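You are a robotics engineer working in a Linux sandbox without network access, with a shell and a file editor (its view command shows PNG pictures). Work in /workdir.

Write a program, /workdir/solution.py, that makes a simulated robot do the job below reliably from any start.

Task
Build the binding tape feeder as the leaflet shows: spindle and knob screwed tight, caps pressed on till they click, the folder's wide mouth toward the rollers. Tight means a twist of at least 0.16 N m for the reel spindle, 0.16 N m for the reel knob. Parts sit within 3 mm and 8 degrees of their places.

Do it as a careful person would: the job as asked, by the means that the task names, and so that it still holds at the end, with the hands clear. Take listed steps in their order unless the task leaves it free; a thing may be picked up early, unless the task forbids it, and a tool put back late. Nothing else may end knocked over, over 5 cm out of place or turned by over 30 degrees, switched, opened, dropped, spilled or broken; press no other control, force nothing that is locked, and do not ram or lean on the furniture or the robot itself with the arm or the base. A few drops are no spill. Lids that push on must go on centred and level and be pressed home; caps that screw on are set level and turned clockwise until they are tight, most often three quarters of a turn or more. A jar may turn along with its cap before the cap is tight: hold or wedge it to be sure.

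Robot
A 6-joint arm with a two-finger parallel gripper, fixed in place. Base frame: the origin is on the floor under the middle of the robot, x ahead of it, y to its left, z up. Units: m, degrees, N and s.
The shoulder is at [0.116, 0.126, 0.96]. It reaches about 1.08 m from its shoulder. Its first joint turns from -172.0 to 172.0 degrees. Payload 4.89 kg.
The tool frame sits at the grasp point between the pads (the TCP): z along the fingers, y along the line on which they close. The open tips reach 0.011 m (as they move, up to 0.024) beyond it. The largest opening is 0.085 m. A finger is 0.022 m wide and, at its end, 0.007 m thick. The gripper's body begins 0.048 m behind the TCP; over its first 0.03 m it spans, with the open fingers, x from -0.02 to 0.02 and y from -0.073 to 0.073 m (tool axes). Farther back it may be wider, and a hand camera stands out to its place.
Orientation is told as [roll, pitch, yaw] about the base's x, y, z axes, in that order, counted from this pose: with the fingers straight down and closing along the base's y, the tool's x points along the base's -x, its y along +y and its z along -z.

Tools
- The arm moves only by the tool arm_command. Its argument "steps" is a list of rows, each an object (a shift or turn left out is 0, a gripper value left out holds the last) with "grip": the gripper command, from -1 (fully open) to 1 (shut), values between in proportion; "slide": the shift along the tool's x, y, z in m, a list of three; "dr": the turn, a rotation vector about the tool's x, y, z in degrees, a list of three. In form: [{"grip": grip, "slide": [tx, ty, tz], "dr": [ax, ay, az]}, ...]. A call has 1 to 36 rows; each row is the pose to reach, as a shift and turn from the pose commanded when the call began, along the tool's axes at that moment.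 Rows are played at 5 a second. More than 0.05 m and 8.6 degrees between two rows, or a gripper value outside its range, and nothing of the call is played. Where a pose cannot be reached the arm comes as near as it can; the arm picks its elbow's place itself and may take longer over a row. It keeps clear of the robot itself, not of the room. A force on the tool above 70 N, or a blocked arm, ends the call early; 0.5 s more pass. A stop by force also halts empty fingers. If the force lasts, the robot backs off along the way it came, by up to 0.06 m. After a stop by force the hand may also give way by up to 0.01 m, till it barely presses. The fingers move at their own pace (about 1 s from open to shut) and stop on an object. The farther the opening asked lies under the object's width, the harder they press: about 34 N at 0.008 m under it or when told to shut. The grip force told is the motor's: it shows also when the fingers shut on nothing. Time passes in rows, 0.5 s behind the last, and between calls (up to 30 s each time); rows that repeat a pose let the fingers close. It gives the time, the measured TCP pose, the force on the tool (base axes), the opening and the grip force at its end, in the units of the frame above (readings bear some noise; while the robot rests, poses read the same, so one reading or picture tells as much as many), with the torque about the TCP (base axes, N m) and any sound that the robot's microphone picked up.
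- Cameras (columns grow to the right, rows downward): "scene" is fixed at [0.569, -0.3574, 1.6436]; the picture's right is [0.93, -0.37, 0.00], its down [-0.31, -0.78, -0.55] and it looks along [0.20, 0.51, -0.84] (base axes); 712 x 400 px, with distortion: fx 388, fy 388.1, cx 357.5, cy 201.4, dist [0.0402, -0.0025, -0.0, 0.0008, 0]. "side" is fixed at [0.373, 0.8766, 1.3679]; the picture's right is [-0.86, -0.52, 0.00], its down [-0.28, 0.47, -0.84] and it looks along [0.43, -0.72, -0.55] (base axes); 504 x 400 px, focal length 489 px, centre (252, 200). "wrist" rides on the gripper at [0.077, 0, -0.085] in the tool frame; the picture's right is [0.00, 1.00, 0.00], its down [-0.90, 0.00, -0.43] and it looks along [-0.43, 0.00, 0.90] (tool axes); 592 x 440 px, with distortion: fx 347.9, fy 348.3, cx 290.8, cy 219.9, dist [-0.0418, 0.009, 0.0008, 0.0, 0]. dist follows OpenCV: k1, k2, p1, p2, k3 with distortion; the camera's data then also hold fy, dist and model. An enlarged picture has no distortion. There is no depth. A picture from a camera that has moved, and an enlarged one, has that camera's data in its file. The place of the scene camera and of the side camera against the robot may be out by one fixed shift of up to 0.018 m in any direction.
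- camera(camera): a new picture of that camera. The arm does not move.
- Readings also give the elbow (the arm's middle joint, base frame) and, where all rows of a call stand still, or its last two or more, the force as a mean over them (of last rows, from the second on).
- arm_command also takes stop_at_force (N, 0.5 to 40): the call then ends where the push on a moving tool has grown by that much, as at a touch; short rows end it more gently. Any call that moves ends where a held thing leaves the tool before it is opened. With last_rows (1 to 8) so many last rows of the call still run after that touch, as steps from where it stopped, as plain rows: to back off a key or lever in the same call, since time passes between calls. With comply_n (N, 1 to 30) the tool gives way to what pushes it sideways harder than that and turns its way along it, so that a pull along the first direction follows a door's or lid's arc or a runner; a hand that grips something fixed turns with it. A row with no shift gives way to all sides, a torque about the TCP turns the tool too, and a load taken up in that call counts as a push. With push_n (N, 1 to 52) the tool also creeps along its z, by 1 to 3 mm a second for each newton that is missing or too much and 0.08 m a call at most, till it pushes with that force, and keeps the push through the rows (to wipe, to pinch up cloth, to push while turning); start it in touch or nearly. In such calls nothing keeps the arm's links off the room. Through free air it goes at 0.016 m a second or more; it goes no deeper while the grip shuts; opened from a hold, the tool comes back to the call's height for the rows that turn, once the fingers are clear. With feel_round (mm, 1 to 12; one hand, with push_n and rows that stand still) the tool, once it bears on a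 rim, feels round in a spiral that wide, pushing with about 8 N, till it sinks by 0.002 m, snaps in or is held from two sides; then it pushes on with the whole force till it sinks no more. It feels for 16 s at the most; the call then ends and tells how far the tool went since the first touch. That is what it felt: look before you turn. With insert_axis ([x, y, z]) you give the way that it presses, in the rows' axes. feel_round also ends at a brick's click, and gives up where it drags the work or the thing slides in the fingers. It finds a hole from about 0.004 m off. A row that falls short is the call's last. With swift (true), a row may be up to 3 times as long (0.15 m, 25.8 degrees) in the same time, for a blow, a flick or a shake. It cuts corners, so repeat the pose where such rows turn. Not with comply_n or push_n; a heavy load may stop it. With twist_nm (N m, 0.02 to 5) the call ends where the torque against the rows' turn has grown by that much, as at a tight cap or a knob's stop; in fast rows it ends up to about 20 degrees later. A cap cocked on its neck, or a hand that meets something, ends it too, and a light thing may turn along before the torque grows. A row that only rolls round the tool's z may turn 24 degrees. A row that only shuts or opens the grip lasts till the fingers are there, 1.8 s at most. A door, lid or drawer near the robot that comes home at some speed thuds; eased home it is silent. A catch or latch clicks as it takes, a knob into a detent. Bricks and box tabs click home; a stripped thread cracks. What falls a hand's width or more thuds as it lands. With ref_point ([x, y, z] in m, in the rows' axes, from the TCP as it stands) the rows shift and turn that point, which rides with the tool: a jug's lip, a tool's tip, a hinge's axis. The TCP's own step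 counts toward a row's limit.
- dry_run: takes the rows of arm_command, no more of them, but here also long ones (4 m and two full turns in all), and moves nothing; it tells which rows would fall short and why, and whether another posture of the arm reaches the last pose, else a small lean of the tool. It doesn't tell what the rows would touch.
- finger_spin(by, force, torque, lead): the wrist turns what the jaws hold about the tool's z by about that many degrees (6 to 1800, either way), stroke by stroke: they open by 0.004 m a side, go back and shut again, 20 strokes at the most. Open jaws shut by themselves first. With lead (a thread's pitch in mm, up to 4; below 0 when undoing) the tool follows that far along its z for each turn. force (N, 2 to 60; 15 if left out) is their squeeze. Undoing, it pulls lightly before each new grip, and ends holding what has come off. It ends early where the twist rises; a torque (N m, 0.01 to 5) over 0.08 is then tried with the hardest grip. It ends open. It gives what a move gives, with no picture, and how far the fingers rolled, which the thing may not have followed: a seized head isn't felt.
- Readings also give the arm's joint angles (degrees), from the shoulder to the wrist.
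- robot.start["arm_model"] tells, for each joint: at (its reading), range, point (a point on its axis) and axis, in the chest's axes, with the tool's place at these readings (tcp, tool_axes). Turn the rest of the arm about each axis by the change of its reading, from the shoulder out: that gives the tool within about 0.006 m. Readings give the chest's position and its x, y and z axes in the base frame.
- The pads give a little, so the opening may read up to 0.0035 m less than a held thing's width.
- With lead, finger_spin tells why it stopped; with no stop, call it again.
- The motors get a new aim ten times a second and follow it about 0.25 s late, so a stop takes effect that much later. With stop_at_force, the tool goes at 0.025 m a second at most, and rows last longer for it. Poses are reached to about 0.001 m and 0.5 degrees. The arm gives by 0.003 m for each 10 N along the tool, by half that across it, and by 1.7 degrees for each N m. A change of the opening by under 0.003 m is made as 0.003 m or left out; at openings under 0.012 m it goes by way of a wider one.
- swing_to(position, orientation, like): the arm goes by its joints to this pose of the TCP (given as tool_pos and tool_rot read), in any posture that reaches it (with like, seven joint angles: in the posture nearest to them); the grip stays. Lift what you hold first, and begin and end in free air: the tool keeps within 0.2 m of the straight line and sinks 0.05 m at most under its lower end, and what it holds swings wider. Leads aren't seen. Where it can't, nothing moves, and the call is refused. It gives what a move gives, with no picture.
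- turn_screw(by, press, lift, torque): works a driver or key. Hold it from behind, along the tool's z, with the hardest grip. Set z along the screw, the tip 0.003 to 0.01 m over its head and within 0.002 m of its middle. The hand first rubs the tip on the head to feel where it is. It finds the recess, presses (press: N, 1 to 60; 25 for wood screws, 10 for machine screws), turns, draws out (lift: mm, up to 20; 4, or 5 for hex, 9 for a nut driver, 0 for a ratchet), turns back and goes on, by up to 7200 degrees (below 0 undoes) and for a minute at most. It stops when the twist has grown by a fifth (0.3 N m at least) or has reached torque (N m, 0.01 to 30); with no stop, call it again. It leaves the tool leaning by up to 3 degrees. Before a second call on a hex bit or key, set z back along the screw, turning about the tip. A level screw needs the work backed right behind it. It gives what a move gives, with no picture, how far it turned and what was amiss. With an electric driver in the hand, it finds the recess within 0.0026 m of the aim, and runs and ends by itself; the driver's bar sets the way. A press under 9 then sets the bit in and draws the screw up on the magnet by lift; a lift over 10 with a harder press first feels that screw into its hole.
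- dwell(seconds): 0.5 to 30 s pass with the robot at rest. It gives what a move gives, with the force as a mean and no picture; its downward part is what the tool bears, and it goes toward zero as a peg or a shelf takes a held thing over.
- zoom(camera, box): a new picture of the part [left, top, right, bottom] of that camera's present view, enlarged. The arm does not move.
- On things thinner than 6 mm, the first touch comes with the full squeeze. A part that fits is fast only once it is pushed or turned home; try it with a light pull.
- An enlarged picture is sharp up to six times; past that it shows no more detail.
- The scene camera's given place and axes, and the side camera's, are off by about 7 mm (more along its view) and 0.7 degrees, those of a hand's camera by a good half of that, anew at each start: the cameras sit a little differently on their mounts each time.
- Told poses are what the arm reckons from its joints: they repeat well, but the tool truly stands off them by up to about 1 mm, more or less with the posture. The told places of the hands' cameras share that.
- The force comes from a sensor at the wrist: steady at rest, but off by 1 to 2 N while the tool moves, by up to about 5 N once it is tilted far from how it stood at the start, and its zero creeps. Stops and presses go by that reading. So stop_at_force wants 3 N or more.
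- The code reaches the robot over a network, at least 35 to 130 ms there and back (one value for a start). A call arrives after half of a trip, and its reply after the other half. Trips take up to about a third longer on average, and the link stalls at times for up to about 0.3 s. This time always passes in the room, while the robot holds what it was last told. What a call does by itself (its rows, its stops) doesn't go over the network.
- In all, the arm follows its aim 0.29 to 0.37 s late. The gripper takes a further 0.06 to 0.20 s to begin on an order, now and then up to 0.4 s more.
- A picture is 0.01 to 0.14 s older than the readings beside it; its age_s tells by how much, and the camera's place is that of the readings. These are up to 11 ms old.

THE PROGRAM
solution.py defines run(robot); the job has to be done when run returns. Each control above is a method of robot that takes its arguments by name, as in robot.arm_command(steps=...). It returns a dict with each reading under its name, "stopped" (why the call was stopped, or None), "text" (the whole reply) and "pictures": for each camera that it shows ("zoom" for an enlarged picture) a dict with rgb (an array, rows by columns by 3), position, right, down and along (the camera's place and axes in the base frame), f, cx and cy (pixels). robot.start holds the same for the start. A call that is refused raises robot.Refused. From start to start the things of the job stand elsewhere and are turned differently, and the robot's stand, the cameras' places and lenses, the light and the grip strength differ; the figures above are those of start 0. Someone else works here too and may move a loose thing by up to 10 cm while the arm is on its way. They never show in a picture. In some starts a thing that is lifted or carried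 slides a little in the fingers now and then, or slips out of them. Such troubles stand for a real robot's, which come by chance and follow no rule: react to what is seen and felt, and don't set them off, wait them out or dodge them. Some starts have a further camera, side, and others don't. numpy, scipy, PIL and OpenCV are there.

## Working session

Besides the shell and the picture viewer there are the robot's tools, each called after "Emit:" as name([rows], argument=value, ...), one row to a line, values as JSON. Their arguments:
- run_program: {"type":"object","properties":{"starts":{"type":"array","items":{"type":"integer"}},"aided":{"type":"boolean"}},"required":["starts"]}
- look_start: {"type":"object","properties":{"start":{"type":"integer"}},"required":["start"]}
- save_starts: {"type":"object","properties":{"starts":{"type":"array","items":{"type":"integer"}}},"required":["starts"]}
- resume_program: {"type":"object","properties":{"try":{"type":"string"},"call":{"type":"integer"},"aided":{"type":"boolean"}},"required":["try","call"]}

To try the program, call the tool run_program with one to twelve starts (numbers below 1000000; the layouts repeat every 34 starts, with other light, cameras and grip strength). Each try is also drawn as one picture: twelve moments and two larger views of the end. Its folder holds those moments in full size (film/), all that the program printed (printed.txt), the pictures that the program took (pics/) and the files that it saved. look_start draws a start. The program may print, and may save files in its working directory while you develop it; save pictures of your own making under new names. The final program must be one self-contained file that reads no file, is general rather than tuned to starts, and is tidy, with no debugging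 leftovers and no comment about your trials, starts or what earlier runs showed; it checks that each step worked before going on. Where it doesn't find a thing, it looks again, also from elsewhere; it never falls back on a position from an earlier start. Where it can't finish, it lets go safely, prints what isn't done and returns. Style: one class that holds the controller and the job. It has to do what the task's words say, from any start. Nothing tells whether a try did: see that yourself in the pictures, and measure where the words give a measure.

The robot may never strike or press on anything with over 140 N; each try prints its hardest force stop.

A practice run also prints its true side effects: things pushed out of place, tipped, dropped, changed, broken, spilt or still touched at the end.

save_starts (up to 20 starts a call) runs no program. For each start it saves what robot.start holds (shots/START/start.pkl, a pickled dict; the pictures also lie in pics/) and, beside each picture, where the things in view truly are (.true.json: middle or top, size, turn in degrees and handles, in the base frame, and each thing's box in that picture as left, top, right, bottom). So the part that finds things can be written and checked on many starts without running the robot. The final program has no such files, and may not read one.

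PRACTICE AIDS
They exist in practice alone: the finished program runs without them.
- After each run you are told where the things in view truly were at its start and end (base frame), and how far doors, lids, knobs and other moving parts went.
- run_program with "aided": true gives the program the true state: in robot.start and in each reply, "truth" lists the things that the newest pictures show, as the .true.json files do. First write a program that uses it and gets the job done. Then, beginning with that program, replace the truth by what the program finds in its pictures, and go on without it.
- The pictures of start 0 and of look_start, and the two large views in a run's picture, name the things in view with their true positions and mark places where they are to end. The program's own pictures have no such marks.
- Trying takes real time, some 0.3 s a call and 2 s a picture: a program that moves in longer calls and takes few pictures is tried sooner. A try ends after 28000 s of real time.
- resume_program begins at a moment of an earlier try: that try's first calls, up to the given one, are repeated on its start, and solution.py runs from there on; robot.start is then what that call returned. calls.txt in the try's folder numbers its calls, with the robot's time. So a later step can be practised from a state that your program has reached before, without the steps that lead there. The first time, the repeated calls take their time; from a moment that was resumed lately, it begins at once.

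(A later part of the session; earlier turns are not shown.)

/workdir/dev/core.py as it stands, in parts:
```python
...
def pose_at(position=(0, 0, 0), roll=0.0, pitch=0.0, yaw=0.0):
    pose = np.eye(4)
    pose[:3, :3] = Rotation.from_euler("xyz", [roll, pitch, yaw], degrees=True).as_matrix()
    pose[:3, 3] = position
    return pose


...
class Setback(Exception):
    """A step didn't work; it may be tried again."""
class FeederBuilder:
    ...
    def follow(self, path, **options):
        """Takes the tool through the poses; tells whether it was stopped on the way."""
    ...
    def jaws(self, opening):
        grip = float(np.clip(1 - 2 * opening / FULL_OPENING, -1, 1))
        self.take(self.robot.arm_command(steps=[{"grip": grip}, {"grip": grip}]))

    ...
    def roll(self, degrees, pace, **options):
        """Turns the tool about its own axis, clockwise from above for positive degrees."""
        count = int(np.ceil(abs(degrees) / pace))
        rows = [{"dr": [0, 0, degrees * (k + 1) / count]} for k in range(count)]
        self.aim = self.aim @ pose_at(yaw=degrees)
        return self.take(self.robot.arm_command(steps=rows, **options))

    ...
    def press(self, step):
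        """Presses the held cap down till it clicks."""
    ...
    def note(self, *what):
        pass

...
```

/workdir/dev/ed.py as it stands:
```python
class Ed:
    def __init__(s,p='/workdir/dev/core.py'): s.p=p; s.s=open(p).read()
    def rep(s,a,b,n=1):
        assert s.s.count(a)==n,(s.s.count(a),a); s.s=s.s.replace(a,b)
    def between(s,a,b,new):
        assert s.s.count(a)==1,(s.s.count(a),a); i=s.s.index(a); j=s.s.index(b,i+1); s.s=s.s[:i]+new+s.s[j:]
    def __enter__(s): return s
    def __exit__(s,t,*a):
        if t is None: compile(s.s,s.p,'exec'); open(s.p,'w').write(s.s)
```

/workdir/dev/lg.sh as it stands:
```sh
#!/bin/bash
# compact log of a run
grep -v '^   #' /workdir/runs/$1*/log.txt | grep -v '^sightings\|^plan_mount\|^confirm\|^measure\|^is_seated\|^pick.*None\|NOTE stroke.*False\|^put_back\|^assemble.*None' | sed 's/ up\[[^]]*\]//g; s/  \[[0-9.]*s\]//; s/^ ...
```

```bash
cd /workdir && cp dev/core.py dev/core_015.py; for s in 0 3 5 16 9 11; do echo == $s; dev/lg.sh 015_start$s | grep '^calib \|^hold\|^lower\|^press\|^tight\|^seated\|^in hand\|!!\|PRINT\|^stroke\|^drawn' | sed 's/None stopped in/ /; s/: the torque.*//; s/ None$//' | awk '/^in hand/{printf "\n"} {printf "%s | ", $0}' | sed 's/  */ /g' | cut -c1-330; echo; done
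```

```text
== 0
calib [0.94 0.81 0.77 0.84 0.8 0.8 ] <[890.5 169.6 749.2] yaw-80.9> [-0.02 -0.06] [-0.65 -4.03 11.2 ] [-1.49 -3.19 10.65] [ 0.11 0.19 -0.06] | 
in hand [ 0.23 0.14 29.89] 0.979 | hold 0.951 [-0.87 0.02 0.96] [ 0.38 -0.38] | lower 6.58 [ 0.18 -0.48] (-0.4,-0.1,0.1) | stroke 9 True -62.9 [-0.2 0.2 -6.4] (0.2,0.5,-0.1) (-0.05,-0.11,-0.1) 0.0256 20.2 | tight True 27.8 (-0.02,-0.02,-0.13) row 3 | seated 0.907 [ 0.09 -0.02 -0.08] | 
in hand [ 0.2 0.13 25.35] 1 | hold 0.97 [-1.04 0.03 1.32] [-0.66 -0.51] | lower 0.424 [0.2 0.23] (0.2,0.2,1) | seated 1 [0.2 0.31 0.42] | 
in hand [ 4.8 0.11 31.2 ] 0.891 | hold 0.867 [ 0.05 0.01 -0.13] [ 0.09 -0.12] | lower 0.107 [ 0.23 -0.22] (-0.8,-0.9,-0.1) | seated 0.866 [ 0.16 -0.33 0.07] | 
in hand [ 0.05 0.09 22.96] 0.977 | hold 0.965 [-0.05 0.05 0.03] [-0.68 0.03] | lower 0.0084 [ 0.61 -0.49] (-0.1,0.4,0.8) | seated 1 [ 0.02 -0.31 0.11] | 
in hand [ 0.27 0.11 27.89] 0.925 | hold 0.953 [-0.03 -0.02 0.11] [ 0.03 -0.44] | lower 0.087 [0.11 0.09] (-0.1,0.3,0.9) | seated 0.968 [0.05 0.13 0.42] | 
in hand [-0.28 0.11 26.81] 0.68 | hold 0.859 [-0.22 0.06 1.21] [-1.75 3.25] | lower 5.66 [-0.14 -0.21] (-0.6,0.5,0.4) | stroke 9 True -84.6 [ 0.2 -0.1 -6.1] (-0.1,0.9,0.4) (-0.07,-0.06,-0.17) 0.0283 17.4 | tight True 18.1 (-0.08,-0.03,-0.08) row 7 | seated 0.751 [ 0.22 -0.14 -0.21] | 
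in hand [ 0.06 0.13 32.11] 0.888 | hold 0.889 [-0.41 0.03 0.48] [-0.22 -0.31] | lower 0.362 [-0.26 0.15] (-0.4,0.5,0.5) | seated 0.981 [-0.23 0.2 0.45] | 
in hand [ 0.12 0.11 32.49] 0.931 | hold 0.931 [ 1.1 0.04 -0.65] [ 0.68 -0.9 ] | lower 0.0843 [-0.13 -0.06] (-0.3,0.7,0.4) | seated 0.987 [-0.1 0.11 0.62] | 
in hand [ 0.04 0.08 26.31] 1 | hold 0.888 [-1.43 0.08 1.71] [-0.91 -0.07] | lower 0.559 [0.2 0.02] (-0.5,0.8,0.8) | press -0.741 (-0.2,1,0.8) snap | seated 1 [0.09 0.01 0. ] | 
in hand [ 0.39 0.15 26.25] 0.966 | hold 0.969 [-1.43 0.02 1.55] [-1.4 -0.33] | lower 0.92 [-0.22 -0.09] (-0.2,1,1.1) | press -0.381 (-0.4,1.1,0.6) snap | seated 1 [ 0.07 -0.09 -0.11] | 
in hand [ 0.24 0.35 29.43] 0.778 | hold 0.708 [-0.72 -0.96 -2.54] [1.14 3.38] | lower 0.338 [0.03 0.35] (0.2,0.6,0.8) | seated 0.871 [0.02 0.13 0.2 ] | 

== 3
calib [0.93 0.9 0.78 0.81 0.89 0.83] <[955.6 67. 750.6] yaw-83.5> [-0.1 0.01] [-5.12 0.7 2.27] [-4.82 2.45 1.73] [ 0.33 -0.06 -0.06] | drawn 0.0284 [0.93 0.07 0.75] -94.2 -83.5 | 
in hand [-0.25 0.26 29.97] 0.976 | hold 0.954 [ 0.12 -0.06 -0.61] [ 0.02 -0.58] | lower 5.53 [-0.19 0.22] (-0.4,0.2,0.1) | stroke 9 True -63.6 [ 0. -0.2 -5.7] (0.1,0.7,0.4) (-0.1,0.03,-0.11) 0.0256 18.7 | tight True 7.14 (0,0.07,-0.11) row 14 | seated 0.95 [0.03 0.16 0.15] | 
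in hand [-0.39 0.21 25.28] 1 | hold 0.998 [-0.84 0.05 1.17] [-0.91 -0.17] | lower 0.522 [0.23 0.23] (0.7,0.2,0.9) | seated 1 [ 0.08 -0.15 0.7 ] | 
in hand [ 3.8 0.15 31.01] 0.766 | hold 0.907 [-0.13 -0.03 0.34] [0.06 0.44] | lower 0.847 [0.23 0.14] (1.2,0.2,1.6) | seated 0.891 [ 0.1 -0.36 0.25] | 
in hand [-0.49 0.21 22.99] 0.853 | hold 0.935 [ 0.49 -0.23 -0.72] [-0.46 1. ] | lower -0.381 [0.1 0.3] (-0.1,0,3.7) | seated 0.997 [-0.46 0.22 -0.02] | 
in hand [ 0.57 0.21 29.33] 0.89 | hold 0.903 [ 0. -0.01 -0.07] [-0.13 -0.11] | lower 0.139 [ 0.39 -0.13] (0.6,0,1.2) | seated 0.981 [ 0.2 -0.12 0.43] | 
in hand [-0.24 0.23 26.31] 0.724 | hold 0.946 [0.09 0.05 0.29] [-0.16 2.62] | lower 5.59 [-0.52 0.21] (-0.4,-0.1,0.6) | stroke 9 True -63.5 [ 0.5 -0.6 -6.1] (0.3,0.1,-0.4) (-0.13,0.1,-0.21) 0.0285 17.9 | tight True 28.6 (0.02,0.07,-0.22) row 3 | seated 0.706 [0.05 0.3 0.16] | 
in hand [ 1.92 0.23 33.15] 0.916 | hold 0.894 [-0.42 -0.05 0.36] [-0.39 0.41] | lower 0.408 [-0.21 -0. ] (0.5,-0.1,1.1) | seated 0.986 [-0.13 -0.07 0.54] | 
in hand [ 1.52 0.24 32.42] 0.907 | hold 0.871 [ 1.04 -0.18 -0.74] [ 0.73 -0.51] | lower 0.471 [-0.08 0.24] (0.7,0,1.2) | seated 0.997 [-0.04 0.11 0.63] | 
in hand [-0.69 0.23 26.16] 1 | hold 0.938 [-1.34 0.08 1.67] [-1.15 -0.31] | lower 0.843 [0.04 0.21] (0.9,0.1,1.1) | press -0.357 (0.5,-0.1,0.9) snap | seated 1 [ 0.07 0.26 -0.14] | pick(cap,<[ 816.5 -336.6 756.3] yaw0.0>) !! the cap is no longer where it was | assemble(cap(28, 26)) !! the cap is no longer where it was | PRINT Tr
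in hand [ 0.23 0.26 26.12] 0.959 | hold 0.994 [-1.3 0.03 1.55] [-1.63 -0.15] | lower 1.18 [-0.1 -0.05] (0.6,0.1,1.1) | press -0.22 (0.3,0,-0.2) snap | seated 0.993 [ 0.04 0.2 -0.17] | 
in hand [-0.21 0.23 29.19] 0.838 | hold 0.892 [-0.66 -1.02 -1.54] [1.87 2.64] | lower 1.01 [-0.19 0.05] (0.2,0,1.1) | seated 0.879 [0.16 0.07 1.58] | 

== 5
calib [0.94 0.95 0.9 0.92 0.93 0.92] <[802.7 61.3 749.7] yaw-99.4> [ 0.05 -0.08] [ 0.9 2.19 -2.44] [ 1.28 1.43 -2.46] [-0.17 -0.08 -0.13] | 
in hand [ 0.39 0.33 29.82] 0.968 | hold 0.954 [-0.21 -0.11 0.13] [-0.26 -0.36] | lower 6 [-0.29 0.03] (-0.3,0.3,0.5) | stroke 9 True -60 [ 0.3 -0.5 -6.1] (-0.9,-0.2,1.1) (-0.01,-0.02,-0.16) 0.026 19 | tight True 15 (-0.02,-0.04,-0.15) row 9 | seated 0.963 [ 0.06 -0.02 0.09] | 
in hand [ 0.12 0.36 25.31] 1 | hold 1 [-1.26 -0.08 1.86] [-0.68 0.04] | lower 0.609 [0.27 0.36] (-0.4,0.4,1.1) | seated 0.993 [0.3 0.28 0.75] | 
in hand [ 0.3 0.35 28.94] 0.94 | hold 0.889 [-0.08 -0.03 -0.9 ] [-2. 0.03] | lower 0.371 [ 0.2 -0.13] (0.2,0.5,0.5) | seated 0.986 [ 0.15 -0.2 0.21] | 
in hand [-0.48 0.27 23.51] 0.971 | hold 0.968 [-0.16 0.06 0.1 ] [-0.88 -0.19] | lower 0.401 [ 0.35 -0.25] (-2.1,0.5,7.7) | seated 1 [ 0.01 -0.06 0.34] | 
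in hand [-0.17 0.34 27.7 ] 0.911 | hold 0.954 [ 0.08 -0.06 0.09] [-0.84 -0.25] | lower 0.117 [0.39 0.23] (-0.2,-0.1,1.3) | seated 0.978 [-0.05 0.28 0.28] | 
in hand [-0.51 0.3 26.61] 0.705 | hold 0.802 [-0.15 -0.04 1.09] [-1.28 3.27] | lower 6.1 [-0.26 -0.2 ] (-0.4,0.2,0.7) | stroke 9 True -87.2 [-0.2 0.1 -5.8] (-0.8,0.3,0.6) (0,-0.11,-0.15) 0.0283 15.8 | tight True 14.4 (-0.05,-0.13,-0.08) row 9 | seated 0.739 [ 0.16 -0.05 0.17] | 
in hand [-0.32 0.36 32.21] 0.95 | hold 0.974 [-0.83 -0.03 -0.04] [-1.71 0.41] | lower 0.307 [-0.41 0. ] (-0.9,0.4,1.4) | seated 0.995 [-0.2 -0.24 0.37] | 
in hand [ 0.03 0.34 31.89] 0.92 | hold 0.897 [ 1.12 0.22 -0.91] [ 0.24 -0.83] | lower 0.721 [-0.16 -0.16] (-0.5,0.5,1.5) | seated 0.996 [0.07 0.06 1.1 ] | 
in hand [ 0.4 0.39 25.7 ] 1 | hold 0.967 [-1.47 -0.04 1.88] [-1.07 -0.04] | lower 1.11 [0.23 0.33] (-0.3,-0.3,1.8) | press -0.188 (0,0.1,1.9) snap | seated 1 [ 0.06 0.16 -0.06] | 
in hand [-0.11 0.4 26.22] 1 | hold 0.99 [-1.14 -0.04 1.24] [-1.56 -0.12] | lower 0.798 [-0.01 -0.01] (-0.6,0,2.4) | press -0.605 (-1,0.7,2.6) snap | seated 0.978 [ 0.08 0.04 -0.09] | 
in hand [-0.26 0.35 29.12] 0.716 | hold 0.813 [-0. -1.04 -3.38] [2.28 2.72] | lower 0.695 [0.28 0.42] (-0.4,0,1.1) | seated 0.889 [0.21 0.12 0.24] | 

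== 16
calib [0.93 0.83 0.74 0.93 0.82 0.8 ] <[844.8 272.5 749. ] yaw-89.9> [-0.08 0.02] [-0.47 7.26 5.19] [0.43 7.59 5.05] [ 0.06 -0.21 0.3 ] | 
in hand [-0.67 0.33 29.9 ] 0.983 | hold 0.976 [-0.06 -0.05 -0.37] [ 0.48 -0.57] | lower 5.71 [-0.41 0.16] (-0.2,-0.1,0.4) | stroke 9 True -66.5 [ 0.5 -0.2 -5.9] (-1.1,-0.1,0.1) (0,-0.04,-0.08) 0.0255 16.8 | tight True 15.6 (0.03,-0.03,-0.17) row 9 | seated 0.942 [ 0.01 0.16 -0.09] | 
in hand [-0.42 0.35 25.69] 0.993 | hold 1 [-0.76 -0.02 1.16] [-0.95 -0.02] | lower 0.118 [0.17 0.15] (0,0,0.9) | seated 1 [ 0.08 -0.17 -0.15] | 
in hand [ 4.89 0.43 31.18] 0.763 | hold 0.848 [-0.15 -0.11 0.59] [-0.01 0.08] | lower 0.924 [ 0.55 -0.13] (1,0,0.7) | seated 0.841 [ 0.35 -0.11 0.58] | 
in hand [-0.83 0.36 23.17] 0.906 | hold 0.974 [-0.21 -0.21 0.09] [-0.91 0.57] | lower 0.242 [0.27 0.07] (-1.5,-0.8,6.3) | seated 1 [ 0.16 -0.49 -0.11] | 
in hand [ 0.62 0.35 28.9 ] 0.835 | hold 0.887 [ 0.02 -0.03 -0.03] [ 0.64 -0.06] | lower 0.0611 [0.09 0.3 ] (0.4,-0.2,1) | seated 0.946 [0.24 0.06 0.44] | 
in hand [ 0.98 0.4 26.68] 0.777 | hold 0.769 [-1.2 -0.1 1.09] [-1.57 2.39] | lower 5.93 [-0.37 -0.61] (-0.1,-0.9,1.1) | stroke 9 True -57.2 [ 0. -0.1 -5.7] (-0.5,-1.3,0.5) (0.12,-0.01,-0.05) 0.0283 19.9 | tight True 13.7 (0.06,-0.01,-0.24) row 11 | seated 0.773 [-0.05 0.37 -0.42] | 
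in hand [ 0.68 0.37 31.93] 0.925 | hold 0.938 [-0.86 -0.06 1.46] [0.42 0.27] | lower 0.982 [-0.13 0.13] (0.1,-0.7,1.1) | seated 0.997 [-0.18 0.22 0.83] | 
in hand [-0.5 0.42 32.54] 0.866 | hold 0.908 [-0.16 -0.06 -0.11] [-0.27 0.62] | lower 0.662 [-0.17 0.21] (0.6,-0.6,1.5) | seated 0.996 [0.03 0.09 0.88] | 
in hand [-0.02 0.37 26.03] 1 | hold 0.961 [-1.76 -0.03 2.32] [-0.9 -0.22] | lower 1.38 [-0.05 0.26] (-0.3,-0.7,1.4) | press 0.177 (-1.1,-0.1,-0.1) snap | seated 0.993 [ 0.12 0.2 -0.51] | 
in hand [-0.34 0.39 26.4 ] 1 | hold 0.984 [-1.24 -0.01 1.69] [-0.82 -0.64] | lower 0.809 [-0.14 -0.01] (-0.3,-0.6,2.1) | press -0.291 (0,0.3,0.9) snap | seated 0.992 [ 0.07 0.34 -0.82] | 
in hand [-0.26 0.59 28.84] 0.712 | hold 0.738 [-0.75 -1.47 -1.05] [1.95 2.1 ] | lower 0.469 [0.18 0.45] (-0.2,-0.7,0.8) | seated 0.864 [0.1 0.11 1.03] | 

== 9
calib [0.91 0.88 0.78 0.84 0.81 0.82] <[896.9 105.1 750. ] yaw-89.8> [-0.03 0.03] [ 0.86 1.8 11.21] [ 1.19 1.35 11.24] [-0.1 -0.13 1.08] | 
in hand [-0.24 0.08 29.7 ] 0.977 | hold 0.962 [-0.57 0.01 0.52] [ 0.1 -0.32] | lower 6.41 [-0.07 -0.08] (-0.6,-0.1,0.4) | stroke 9 True -56.1 [ 0.2 -0.2 -6.3] (-0.4,-0.9,0.3) (0.09,-0.05,-0.07) 0.0261 18.1 | tight True 13.8 (0.09,-0.05,-0.16) row 9 | seated 0.933 [0.09 0.02 0.08] | 
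in hand [ 0.36 0.14 25.52] 1 | hold 0.986 [-1.65 -0.09 2.19] [-0.66 0.39] | lower 1.28 [-0.22 0.23] (-0.4,-0.7,1.2) | seated 1 [ 0.25 -0.05 0.63] | 
in hand [ 2.49 0.01 30.43] 0.841 | hold 0.846 [ 0. 0.06 -0.34] [0.15 0. ] | lower 0.203 [0.09 0.22] (0.4,0.2,0.8) | seated 0.972 [0.12 0.43 0.28] | 
in hand [-0.13 0.08 23.27] 0.968 | hold 0.987 [ 0.14 -0.05 -0.23] [-0.87 -0.04] | lower -0.172 [0.05 0.06] (-0.3,-0.3,1.3) | seated 1 [-0.1 -0.27 -0.08] | pick(upper disc,<[868.5 341.7 755.3] yaw0.0>) !! the upper disc is no longer where it was | assemble(upper disc(-52, 0)) !! the upper disc is no longer where it was | PRINT Tr
in hand [-0.29 0.02 27.85] 0.935 | hold 0.91 [-0.04 0.04 0.01] [-1.34 -0.04] | lower 0.549 [ 0.54 -0.24] (-0.2,-0.4,1.3) | seated 0.979 [ 0.56 -0.24 0.6 ] | 
in hand [-0.44 0.03 26.77] 0.684 | hold 0.899 [-0.42 -0.02 1.71] [-1.74 3.76] | lower 4.53 [-0.36 -0.02] (-1.1,-0.4,1.5) | stroke 9 True -88.9 [ 0.1 -0.1 -4.7] (-0.6,-0.5,0.9) (0.08,-0.08,-0.17) 0.0284 19 | tight True 11.8 (0.07,0.01,-0.07) row 11 | seated 0.756 [ 0.05 0.19 -0.33] | 
in hand [ 0.32 0.13 31.9 ] 0.945 | hold 0.9 [-0.94 -0.08 -0.87] [-0.49 0.05] | lower -0.899 [-0.28 -0.08] (-1,-0.3,5) | seated 0.981 [-0.04 0.1 1.24] | 
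in hand [ 0.11 0.04 32.23] 0.936 | hold 0.916 [0.29 0.06 0.86] [ 2.2 -1.89] | lower 0.969 [0.07 0.54] (0.3,-0.4,1.6) | seated 0.982 [0.11 0.27 0.82] | 
in hand [-0.02 0.1 26.51] 0.963 | hold 0.907 [-1.54 0.01 1.75] [-1.22 -0.57] | lower 1.1 [ 0.1 -0.2] (0.2,-0.4,2.1) | press -0.00359 (-0.8,-0.7,0.4) snap | seated 1 [ 0.06 0.08 -0.45] | 
in hand [-0.19 0.08 26.41] 1 | hold 0.962 [-1.94 -0.02 2.47] [-1.05 -0.04] | lower 1.39 [-0.24 0. ] (0,-0.8,1.9) | press 0.0947 (0.6,-0.5,1.4) snap | seated 0.993 [ 0. 0.12 -0.2 ] | 
in hand [ 0.37 0.02 29.37] 0.718 | hold 0.762 [-0.32 -0.38 -3.16] [1.03 3.42] | lower 0.639 [0.05 0.12] (0.3,-0.1,1.5) | seated 0.866 [0.13 0.06 1.19] | 

== 11
calib [0.91 0.88 0.78 0.91 0.79 0.77] <[942.6 114.9 750.3] yaw-97.3> [-0.12 0.01] [-1.24 -2.01 1.81] [-2.55 -1.04 1.22] [ 0.14 0.29 -0.13] | drawn 0.0116 [0.93 0.12 0.75] -103.6 -97.3 | drawn 2.34e-06 [0.92 0.12 0.75] -105.8 -103.6 | 
in hand [ 0.09 0.12 29.78] 0.975 | hold 0.96 [-0.75 0.01 0.72] [ 0.29 -0.5 ] | lower 6.52 [-0.22 -0.24] (-0.1,-0.5,0.6) | stroke 9 True -51.2 [-0.2 0.1 -6.5] (0.2,-0.5,0.5) (0.12,0.04,-0.11) 0.0255 18 | tight True 5.75 (0.17,0.04,-0.13) row 13 | seated 0.954 [ 0.05 0.04 -0.57] | 
in hand [ 0.11 0.14 25.59] 0.993 | hold 0.991 [-0.71 0.01 1.04] [-0.92 -0.17] | lower -0.295 [0.11 0.41] (0.5,-0.6,1) | seated 1 [ 0.15 0.32 -0.02] | 
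in hand [ 6.11 0.08 31.29] 0.911 | hold 0.858 [-0.15 -0.01 0.46] [-0.1 -0.03] | lower 0.371 [-0.04 0.45] (0.7,-1.6,-1.2) | seated 0.899 [0.21 0.28 0.28] | 
in hand [-0.45 0.14 23.42] 0.908 | hold 0.966 [-0.24 -0. 0.07] [-1.12 -0.05] | lower 0.0812 [0.12 0.26] (-0.3,-1,6.3) | seated 1 [-0.23 0.05 -0.39] | 
in hand [ 2.01 0.1 29.19] 0.764 | hold 0.869 [-0.09 -0.02 0.13] [0.17 0.04] | lower 0.194 [-0.02 0.08] (0.4,-1.4,0.1) | seated 0.897 [0.19 0.27 0.3 ] | 
in hand [-0.4 0.15 26.58] 0.69 | hold 0.799 [-0.46 0.01 1.44] [-0.98 2.86] | lower 6.02 [-0.54 -0.23] (0.8,-1,0.1) | stroke 9 True -59.4 [ 0.1 0.2 -6.2] (-0.1,-0.2,0.4) (0.01,-0.03,-0.25) 0.0285 16.5 | tight True 29.1 (0.15,0.03,-0.27) row 3 | seated 0.774 [ 0.22 -0.03 -0.64] | 
in hand [-0.19 0.12 31.76] 0.871 | hold 0.876 [ 0.52 -0.01 0.64] [ 2.95 -0.26] | lower 0.236 [-0.46 0.59] (0,-1,0.9) | seated 0.986 [-0.1 0.4 0.43] | 
in hand [ 1.53 0.15 33.19] 0.889 | hold 0.826 [ 1.11 -0.09 -0.82] [ 0.48 -0.61] | lower 0.296 [-0.02 0.3 ] (0.5,-1,0.9) | seated 0.955 [0.03 0.08 0.43] | 
in hand [ 0.64 0.18 26.25] 0.967 | hold 0.94 [-1.49 -0.03 1.86] [-1.31 -0.09] | lower 0.747 [0.24 0.31] (0.2,-1.5,1.4) | press -0.653 (-0.2,-1,0.5) snap | seated 0.993 [ 0.06 0.01 -0.43] | 
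in hand [-0.17 0.16 25.99] 1 | hold 0.927 [-1.3 -0.01 1.56] [-1.1 -0.18] | lower 0.506 [-0.02 -0.13] (-0.2,-1.4,1.2) | press -0.993 (-0.8,-2.2,-0.3) snap | seated 0.993 [-0. -0.12 -0.45] | 
in hand [-0.21 0.37 29.05] 0.807 | hold 0.833 [-0.58 -1.33 -2.88] [2.47 2.65] | lower 0.146 [-0.11 0.44] (0.3,-0.9,0.7) | seated 0.868 [-0.16 0.15 0.66] | 
```

View /workdir/runs/015_start9/film.png

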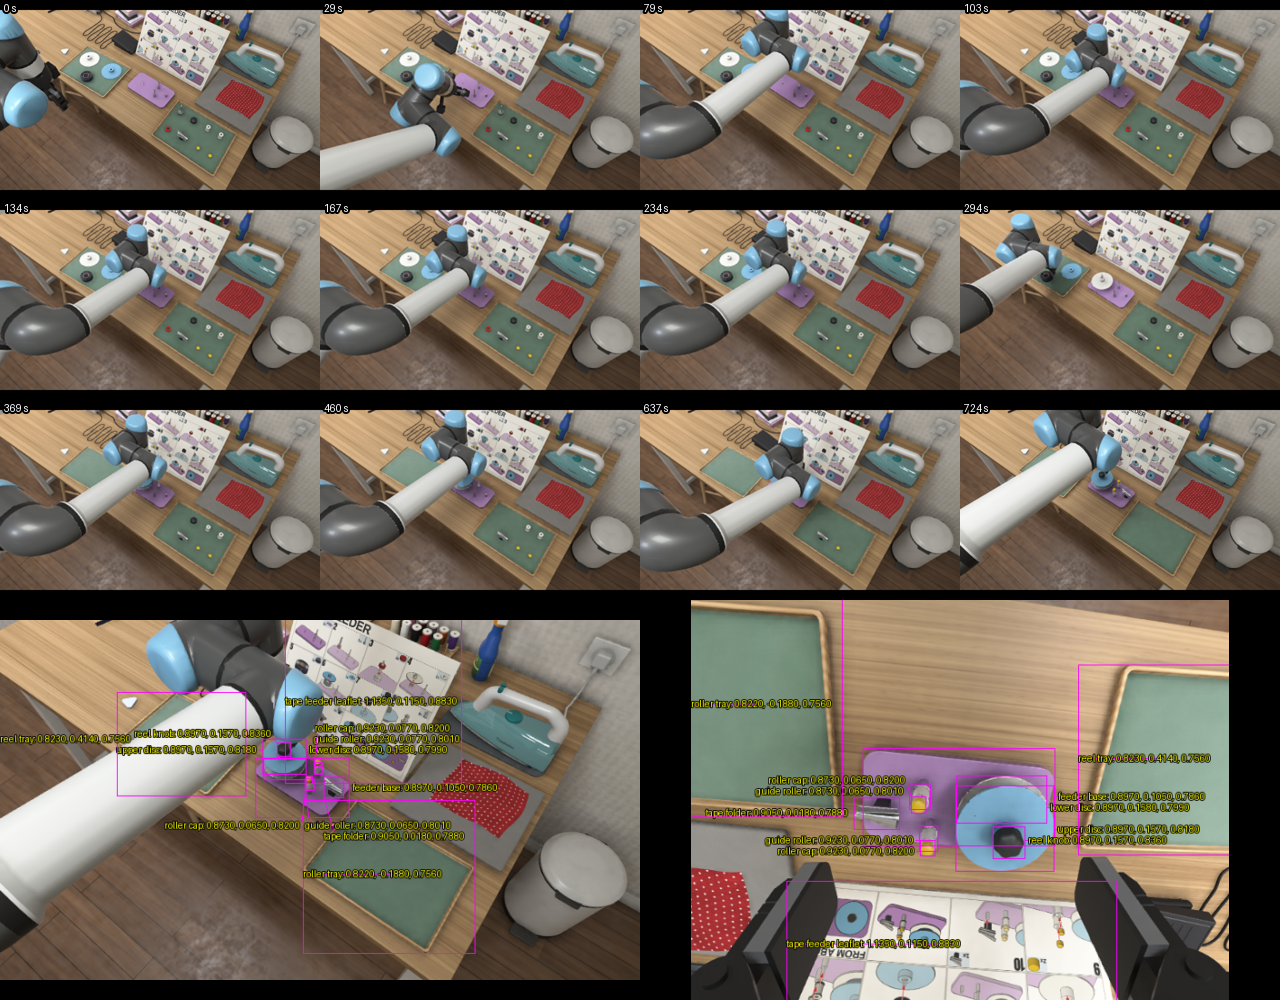

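```bash
cd /workdir && grep -n -B7 -A2 'NOTE tight' runs/015_start5/log.txt | cut -c1-230 | sed 's/stopped in row \([0-9]*\).*/stop row \1/'
```

```text
183-   #89 t178 arm_c n1  pos[0.8111, 0.1132, 0.7934] rot[0.0, -0.1, 108.7] F[-0.1, 0.0, 0.9] T[-0.01, 0.01, 0.03] gap25.6/18  
184-   #90 t181 arm_c n12 {'twist_nm': 0.1} pos[0.8112, 0.1127, 0.7934] rot[-0.1, -0.1, -61.6] F[-0.9, -0.2, 1.1] T[-0.01, -0.02, -0.16] gap26.0/19  stop row 11
185-NOTE stroke 9 True -60 [ 0.3 -0.5 -6.1] (-0.9,-0.2,1.1) (-0.01,-0.02,-0.16) 0.026 19 None
186-   #91 t182 arm_c n2  pos[0.8112, 0.1127, 0.7935] rot[-0.1, -0.1, -60.3] F[-0.7, 0.4, 0.7] T[-0.06, -0.11, 0.01] gap34.4/0  
187-   #92 t184 arm_c n5  pos[0.8118, 0.1124, 0.793] rot[-0.2, 0.3, 29.9] F[-0.3, -0.2, 0.7] T[0.03, -0.05, 0.01] gap34.4/0  
188-   #93 t186 arm_c n2  pos[0.8115, 0.1129, 0.7931] rot[-0.2, 0.3, 29.9] F[-1.3, 2.1, 0.7] T[0.05, -0.03, 0.01] gap26.0/26  
189-   #94 t189 arm_c n30 {'twist_nm': 0.24} pos[0.8117, 0.1128, 0.7931] rot[-0.1, 0.3, 13.4] F[-0.2, 0.2, 0.3] T[-0.02, -0.04, -0.15] gap25.6/26  stop row 9
190:NOTE tight True 15 (-0.02,-0.04,-0.15) None stop row 9
191-   #95 t191 arm_c n2  pos[0.8117, 0.1128, 0.7932] rot[-0.1, 0.3, 13.9] F[-0.1, 0.1, 0.5] T[-0.01, -0.01, 0.0] gap36.7/0  
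192-   #96 t192 arm_c n5  pos[0.8113, 0.1128, 0.8829] rot[-0.1, 0.3, 13.9] F[-0.5, -0.3, 0.4] T[0.05, -0.06, -0.01] gap36.3/0  
--
465-   #260 t474 arm_c n1  pos[0.811, 0.1125, 0.8547] rot[-0.3, 0.0, 108.5] F[-1.0, -0.3, 1.2] T[0.06, -0.15, -0.02] gap29.2/18  
466-   #261 t477 arm_c n12 {'twist_nm': 0.1} pos[0.8109, 0.1124, 0.8541] rot[0.1, 0.0, -88.9] F[-0.8, 0.3, 0.6] T[0.0, -0.11, -0.15] gap28.3/16  stop row 12
467-NOTE stroke 9 True -87.2 [-0.2  0.1 -5.8] (-0.8,0.3,0.6) (0,-0.11,-0.15) 0.0283 15.8 None
468-   #262 t478 arm_c n2  pos[0.8109, 0.1124, 0.8541] rot[0.1, 0.0, -87.8] F[-0.3, -0.2, 0.6] T[0.03, -0.05, 0.01] gap38.0/0  
469-   #263 t480 arm_c n6  pos[0.811, 0.1125, 0.8541] rot[0.0, -0.1, 29.5] F[-0.3, -0.5, 0.9] T[0.06, -0.05, 0.0] gap38.0/0  
470-   #264 t482 arm_c n2  pos[0.811, 0.1126, 0.8543] rot[0.0, -0.1, 29.5] F[-0.6, 0.1, 1.1] T[0.04, -0.07, 0.0] gap29.6/26  
471-   #265 t485 arm_c n30 {'twist_nm': 0.24} pos[0.8111, 0.1126, 0.8543] rot[0.0, -0.1, 12.8] F[-1.0, 0.3, 0.8] T[-0.05, -0.13, -0.08] gap28.8/26  stop row 9
472:NOTE tight True 14.4 (-0.05,-0.13,-0.08) None stop row 9
473-   #266 t487 arm_c n2  pos[0.8111, 0.1126, 0.8543] rot[0.0, -0.1, 13.3] F[-0.7, 0.0, 0.6] T[-0.01, -0.1, 0.01] gap39.9/0  
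474-   #267 t488 arm_c n2  pos[0.8113, 0.1127, 0.8821] rot[0.0, -0.1, 13.3] F[-0.6, 0.1, 0.6] T[-0.01, -0.08, 0.0] gap39.9/0  
```

```bash
cd /workdir && cat > solution.py <<'EOF'
def run(robot):
    out=[]
    def go(deg,**k):
        r=robot.arm_command(steps=[{"dr":[0,0,deg]}]*3,**k)
        out.append('%.1f:%.2f%s'%(r['tool_rot'][2],r['wrist_torque'][2],r.get('heard') or '')); return r
    robot.arm_command(steps=[{"dr":[0,0,-20*k]} for k in range(1,6)])
    robot.arm_command(steps=[{"grip":1}]*2)
    for _ in range(40):
        r=go(1.5)
        if r['wrist_torque'][2]<-0.30: break
    out.append('| regrip')
    robot.arm_command(steps=[{"grip":0.1}]*2); robot.arm_command(steps=[{"grip":1}]*2)
    for _ in range(40):
        r=go(1.5)
        if r['wrist_torque'][2]<-0.55: break
    out.append('| undo')
    robot.arm_command(steps=[{"grip":0.1}]*2); robot.arm_command(steps=[{"grip":1}]*2)
    for _ in range(14): go(-1.5)
    print(' '.join(out))
EOF
```

```text
(no output)
```

Emit:
resume_program(try="015_start5", call=91)

```text
start 5: the program ran to its end; ended at 313 s after 100 calls; force stops 0; side effects: feeder spindle is still touched; picture: runs/016_start5/film.png
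truly, at the start (base frame, m): feeder base middle [0.802, 0.061, 0.786], turned -99.0 degrees; nylon bush middle [0.685, -0.12, 0.759], turned -90.0 degrees; lower disc middle [0.759, 0.433, 0.767], turned -91.0 degrees; binding tape roll middle [0.657, 0.361, 0.765], turned -91.0 degrees; upper disc middle [0.755, 0.283, 0.762], turned -91.0 degrees; guide roller middle [0.785, -0.26, 0.768], turned -90.0 degrees; guide roller middle [0.785, -0.32, 0.768], turned -90.0 degrees; tape folder middle [0.685, -0.192, 0.779], turned -90.0 degrees; reel spindle middle [0.785, -0.12, 0.792], turned -90.0 degrees; reel knob middle [0.785, -0.19, 0.763], turned -90.0 degrees; roller cap middle [0.685, -0.27, 0.76], turned -90.0 degrees; roller cap middle [0.685, -0.325, 0.76], turned -90.0 degrees; reel tray middle [0.717, 0.359, 0.756], turned -91.0 degrees
truly, at the end (base frame, m): feeder base middle [0.802, 0.061, 0.786], turned -99.0 degrees; nylon bush middle [0.685, -0.12, 0.759], turned -90.0 degrees; lower disc middle [0.759, 0.433, 0.767], turned -91.0 degrees; binding tape roll middle [0.657, 0.361, 0.765], turned -91.0 degrees; upper disc middle [0.755, 0.283, 0.762], turned -91.0 degrees; guide roller middle [0.785, -0.26, 0.768], turned -90.0 degrees; guide roller middle [0.785, -0.32, 0.768], turned -90.0 degrees; tape folder middle [0.685, -0.192, 0.779], turned -90.0 degrees; reel spindle middle [0.811, 0.112, 0.801], turned 40.0 degrees; reel knob middle [0.785, -0.19, 0.763], turned -90.0 degrees; roller cap middle [0.685, -0.27, 0.76], turned -90.0 degrees; roller cap middle [0.685, -0.325, 0.76], turned -90.0 degrees; tape feeder leaflet middle [1.035, 0.065, 0.883], turned -90.0 degrees; reel tray middle [0.717, 0.359, 0.756], turned -91.0 degrees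; foot control middle [0.96, 0.35, 0.758], turned -90.0 degrees; sewing pedal middle [0.96, 0.357, 0.785], turned to -0.0 degrees (shut 0.0, open 11.0)
truly, parts that move: sewing pedal turns from 0 (shut) to 11 (open) degrees: -0 at the start, -0 to -0 on the way, -0 at the end
38.7:0.23 37.5:0.22 35.7:0.22 34.3:0.21 32.6:0.20 31.3:0.21 29.8:0.18 28.2:0.16 26.7:0.14 25.2:0.12 23.7:0.10 22.1:0.09 20.5:0.06 19.1:0.06 17.6:0.06 16.1:0.09 14.8:0.16 13.2:0.25 11.9:0.27 10.2:0.30 8.9:0.22 7.2:0.29 5.9:0.29 4.4:0.29 2.9:0.27 1.4:0.31 -0.1:0.28 -1.7:0.25 -3.3:0.27 -4.5:0.25 -6.3:0.23 -7.7:0.23 -9.5:0.21 -10.6:0.19 -12.5:0.18 -13.7:0.18 -15.3:0.17 -16.8:0.16 -18.2:0.14 -19.8:0.14 | regrip -21.5:0.14 -22.8:0.13 -24.4:0.13 -25.8:0.12 -27.6:0.09 -29.0:0.10 -30.4:0.11 -31.8:0.15 -33.3:0.14 -34.7:0.19 -36.1:0.25 -37.7:0.26 -39.2:0.25 -40.8:0.28 -42.3:0.28 -43.9:0.26 -45.0:0.23 -46.8:0.22 -48.3:0.20 -49.9:0.19 -51.3:0.17 -52.7:0.15 -54.4:0.14 -55.9:0.12 -57.5:0.09 -58.9:0.08 -60.5:0.09 -61.8:0.11 -63.5:0.10 -64.7:0.15 -66.4:0.17 -67.6:0.22 -69.3:0.25 -70.7:0.20 -72.4:0.26 -73.5:0.25 -75.1:0.23 -76.9:0.23 -78.0:0.22 -79.6:0.23 | undo -78.8:-0.13 -77.6:-0.12 -75.8:-0.11 -74.4:-0.11 -72.8:-0.09 -71.5:-0.08 -69.9:-0.11 -68.6:-0.11 -67.1:-0.15 -65.6:-0.15 -63.8:-0.23 -62.8:-0.24 -61.2:-0.24 -59.7:-0.29
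```

```bash
cd /workdir; grep -n -B5 'NOTE tight' runs/015_start16/log.txt | tail -6| cut -c1-130; cat > solution.py <<'EOF'
def run(robot):
    out=[]
    def go(deg,**k):
        r=robot.arm_command(steps=[{"dr":[0,0,deg]}]*2,**k)
        out.append('%.1f:%.2f%s'%(r['tool_rot'][2],r['wrist_torque'][2],r.get('heard') or '')); return r
    robot.arm_command(steps=[{"dr":[0,0,-20*k]} for k in range(1,6)])
    robot.arm_command(steps=[{"grip":1}]*2)
    for _ in range(50):
        r=go(1.5)
    out.append('| undo')
    robot.arm_command(steps=[{"grip":0.1}]*2); robot.arm_command(steps=[{"grip":1}]*2)
    for _ in range(40): go(-2)
    print(' '.join(out))
EOF
```

```text
454-NOTE stroke 9 True -57.2 [ 0.  -0.1 -5.7] (-0.5,-1.3,0.5) (0.12,-0.01,-0.05) 0.0283 19.9 None
455-   #261 t486 arm_c n2  pos[0.8448, 0.3248, 0.8534] rot[-0.1, -0.1, -43.4] F[0.0, -1.0, 0.1] T[0.14, 0.01, 0.0] gap38.0/0  
456-   #262 t487 arm_c n5  pos[0.845, 0.3245, 0.8536] rot[-0.2, 0.2, 43.9] F[0.2, -0.9, 0.4] T[0.16, 0.03, -0.01] gap38.0/0  
457-   #263 t489 arm_c n2  pos[0.8449, 0.3247, 0.8537] rot[-0.2, 0.2, 43.9] F[-1.0, -0.3, 0.6] T[0.2, 0.0, -0.01] gap29.9/40  
458-   #264 t493 arm_c n30 {'twist_nm': 0.24} pos[0.8449, 0.3248, 0.8536] rot[-0.3, 0.2, 27.2] F[-0.2, 0.0, 0.3] T[0.06, -0.01, -0
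459:NOTE tight True 13.7 (0.06,-0.01,-0.24) None stopped in row 11: the torque grew by the amount asked; the commanded pose is now
```

Emit:
resume_program(try="015_start16", call=261)

```text
start 16: the program ran to its end; ended at 596 s after 94 calls; force stops 0; side effects: feeder knob is still touched; picture: runs/017_start16/film.png
truly, at the start (base frame, m): feeder base middle [0.845, 0.272, 0.786], turned -90.0 degrees; nylon bush middle [0.725, 0.089, 0.759], turned -91.0 degrees; lower disc middle [0.815, 0.632, 0.767], turned -88.0 degrees; binding tape roll middle [0.717, 0.554, 0.765], turned -88.0 degrees; upper disc middle [0.82, 0.482, 0.762], turned -88.0 degrees; guide roller middle [0.822, -0.053, 0.768], turned -91.0 degrees; guide roller middle [0.821, -0.113, 0.768], turned -91.0 degrees; tape folder middle [0.723, 0.017, 0.779], turned -91.0 degrees; reel spindle middle [0.825, 0.087, 0.792], turned -91.0 degrees; reel knob middle [0.823, 0.017, 0.763], turned -91.0 degrees; roller cap middle [0.722, -0.06, 0.76], turned -91.0 degrees; roller cap middle [0.72, -0.115, 0.76], turned -91.0 degrees
truly, at the end (base frame, m): feeder base middle [0.845, 0.273, 0.786], turned -90.0 degrees; nylon bush middle [0.845, 0.324, 0.783], turned -47.0 degrees; lower disc middle [0.846, 0.324, 0.799], turned -115.0 degrees; binding tape roll middle [0.846, 0.324, 0.8], turned -115.0 degrees; upper disc middle [0.846, 0.324, 0.818], turned -104.0 degrees; guide roller middle [0.822, -0.053, 0.768], turned -91.0 degrees; guide roller middle [0.821, -0.113, 0.768], turned -91.0 degrees; tape folder middle [0.723, 0.017, 0.779], turned -91.0 degrees; reel spindle middle [0.845, 0.325, 0.801], turned 31.0 degrees; reel knob middle [0.845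, 0.325, 0.836], turned 98.0 degrees; roller cap middle [0.722, -0.06, 0.76], turned -91.0 degrees; roller cap middle [0.72, -0.115, 0.76], turned -91.0 degrees; tape feeder leaflet middle [1.085, 0.265, 0.883], turned -90.0 degrees; reel tray middle [0.777, 0.556, 0.756], turned -88.0 degrees; sewing pedal middle [1.01, 0.557, 0.785], turned to -0.0 degrees (shut 0.0, open 11.0); foot control middle [1.01, 0.55, 0.758], turned -90.0 degrees
truly, parts that move: sewing pedal turns from 0 (shut) to 11 (open) degrees: -0 at the start, -0 to -0 on the way, -0 at the end
55.5:0.07 54.0:0.10 52.6:0.11 51.0:0.15 49.6:0.16 48.2:0.17 46.8:0.19 45.2:0.22 43.6:0.22 42.3:0.24 40.7:0.24 39.1:0.29 37.7:0.29 36.5:0.29 35.0:0.30 33.5:0.30 31.9:0.30 30.4:0.30 28.9:0.29 27.4:0.29 25.9:0.30 24.4:0.30 23.0:0.36 22.1:0.64 20.5:0.63 19.0:0.58 17.3:0.56 15.7:0.52 14.1:0.50 12.7:0.48 11.1:0.44 9.7:0.38 7.8:0.35 6.4:0.32 4.8:0.29 3.2:0.26 1.5:0.24 0.3:0.19 -1.7:0.09 -3.0:0.13 -4.1:0.25 -5.5:0.39 -6.6:0.50 -8.0:0.67 -9.2:0.77 -10.9:0.78 -12.3:0.66 -14.1:0.64 -15.6:0.61 -17.1:0.59 | undo -16.6:-0.29 -14.8:-0.29 -12.8:-0.28 -10.5:-0.14 -8.9:-0.26 -6.5:-0.19 -4.4:-0.08 -2.5:-0.10 -0.9:-0.28 1.2:-0.26 3.3:-0.25 5.5:-0.25 7.4:-0.20 9.4:-0.08 11.5:-0.17 13.2:-0.15 15.3:-0.14 17.6:-0.12 19.4:-0.09 21.5:-0.05 23.5:-0.04 25.6:-0.03 27.5:-0.03 29.5:-0.02 31.5:-0.02 33.6:-0.03 35.6:-0.02 37.6:-0.02 39.7:-0.02 41.7:-0.02 43.8:-0.02 45.8:-0.03 47.9:-0.03 49.9:-0.02 51.9:-0.02 53.6:-0.04 55.6:-0.02 57.7:-0.03 59.6:-0.02 61.6:-0.03
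```

```bash
cd /workdir; cd dev && python3 - <<'EOF'
from ed import Ed
with Ed() as e:
    e.between("""        self.jaws(0)
        tight = self.roll(60""","    def press(self, step):",'''        self.tighten(step)

    def tighten(self, step):
        """Turns on in small steps till the twist, read at rest, is well over what counts as tight.

        It doesn't stop on the torque, since the hand turns back a little after such a stop.
        """
        zero, twists = self.reply["wrist_torque"][2], [0.0]
        self.jaws(0)
        while max(twists) < FIRM_TWIST and len(twists) < 45:
            self.follow([self.aim @ pose_at(yaw=2)] * 2)
            twists.append(self.reply["wrist_torque"][2] - zero)
        self.note("tight", zero, np.array(twists))
        if max(twists) < LEAST_TWIST:
            raise Setback(f"the {step.part.name} doesn't get tight")

''')
    e.rep("TWIST = 0.24            # N m, well over the 0.16 that counts as tight","FIRM_TWIST, LEAST_TWIST = 0.25, 0.2     # N m, aimed at and accepted; 0.16 counts as tight")
    e.rep("""            if excess < 0:
                return""","""            if excess < 0.003:
                return""")
    e.rep("""step.top + 40)[:3, 3]))""","""step.top + 45)[:3, 3]))""")
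EOF
cd .. && printf "import sys; sys.path.insert(0,'/workdir/dev')\nfrom wrap import run\n" > solution.py
```

```text
(no output)
```

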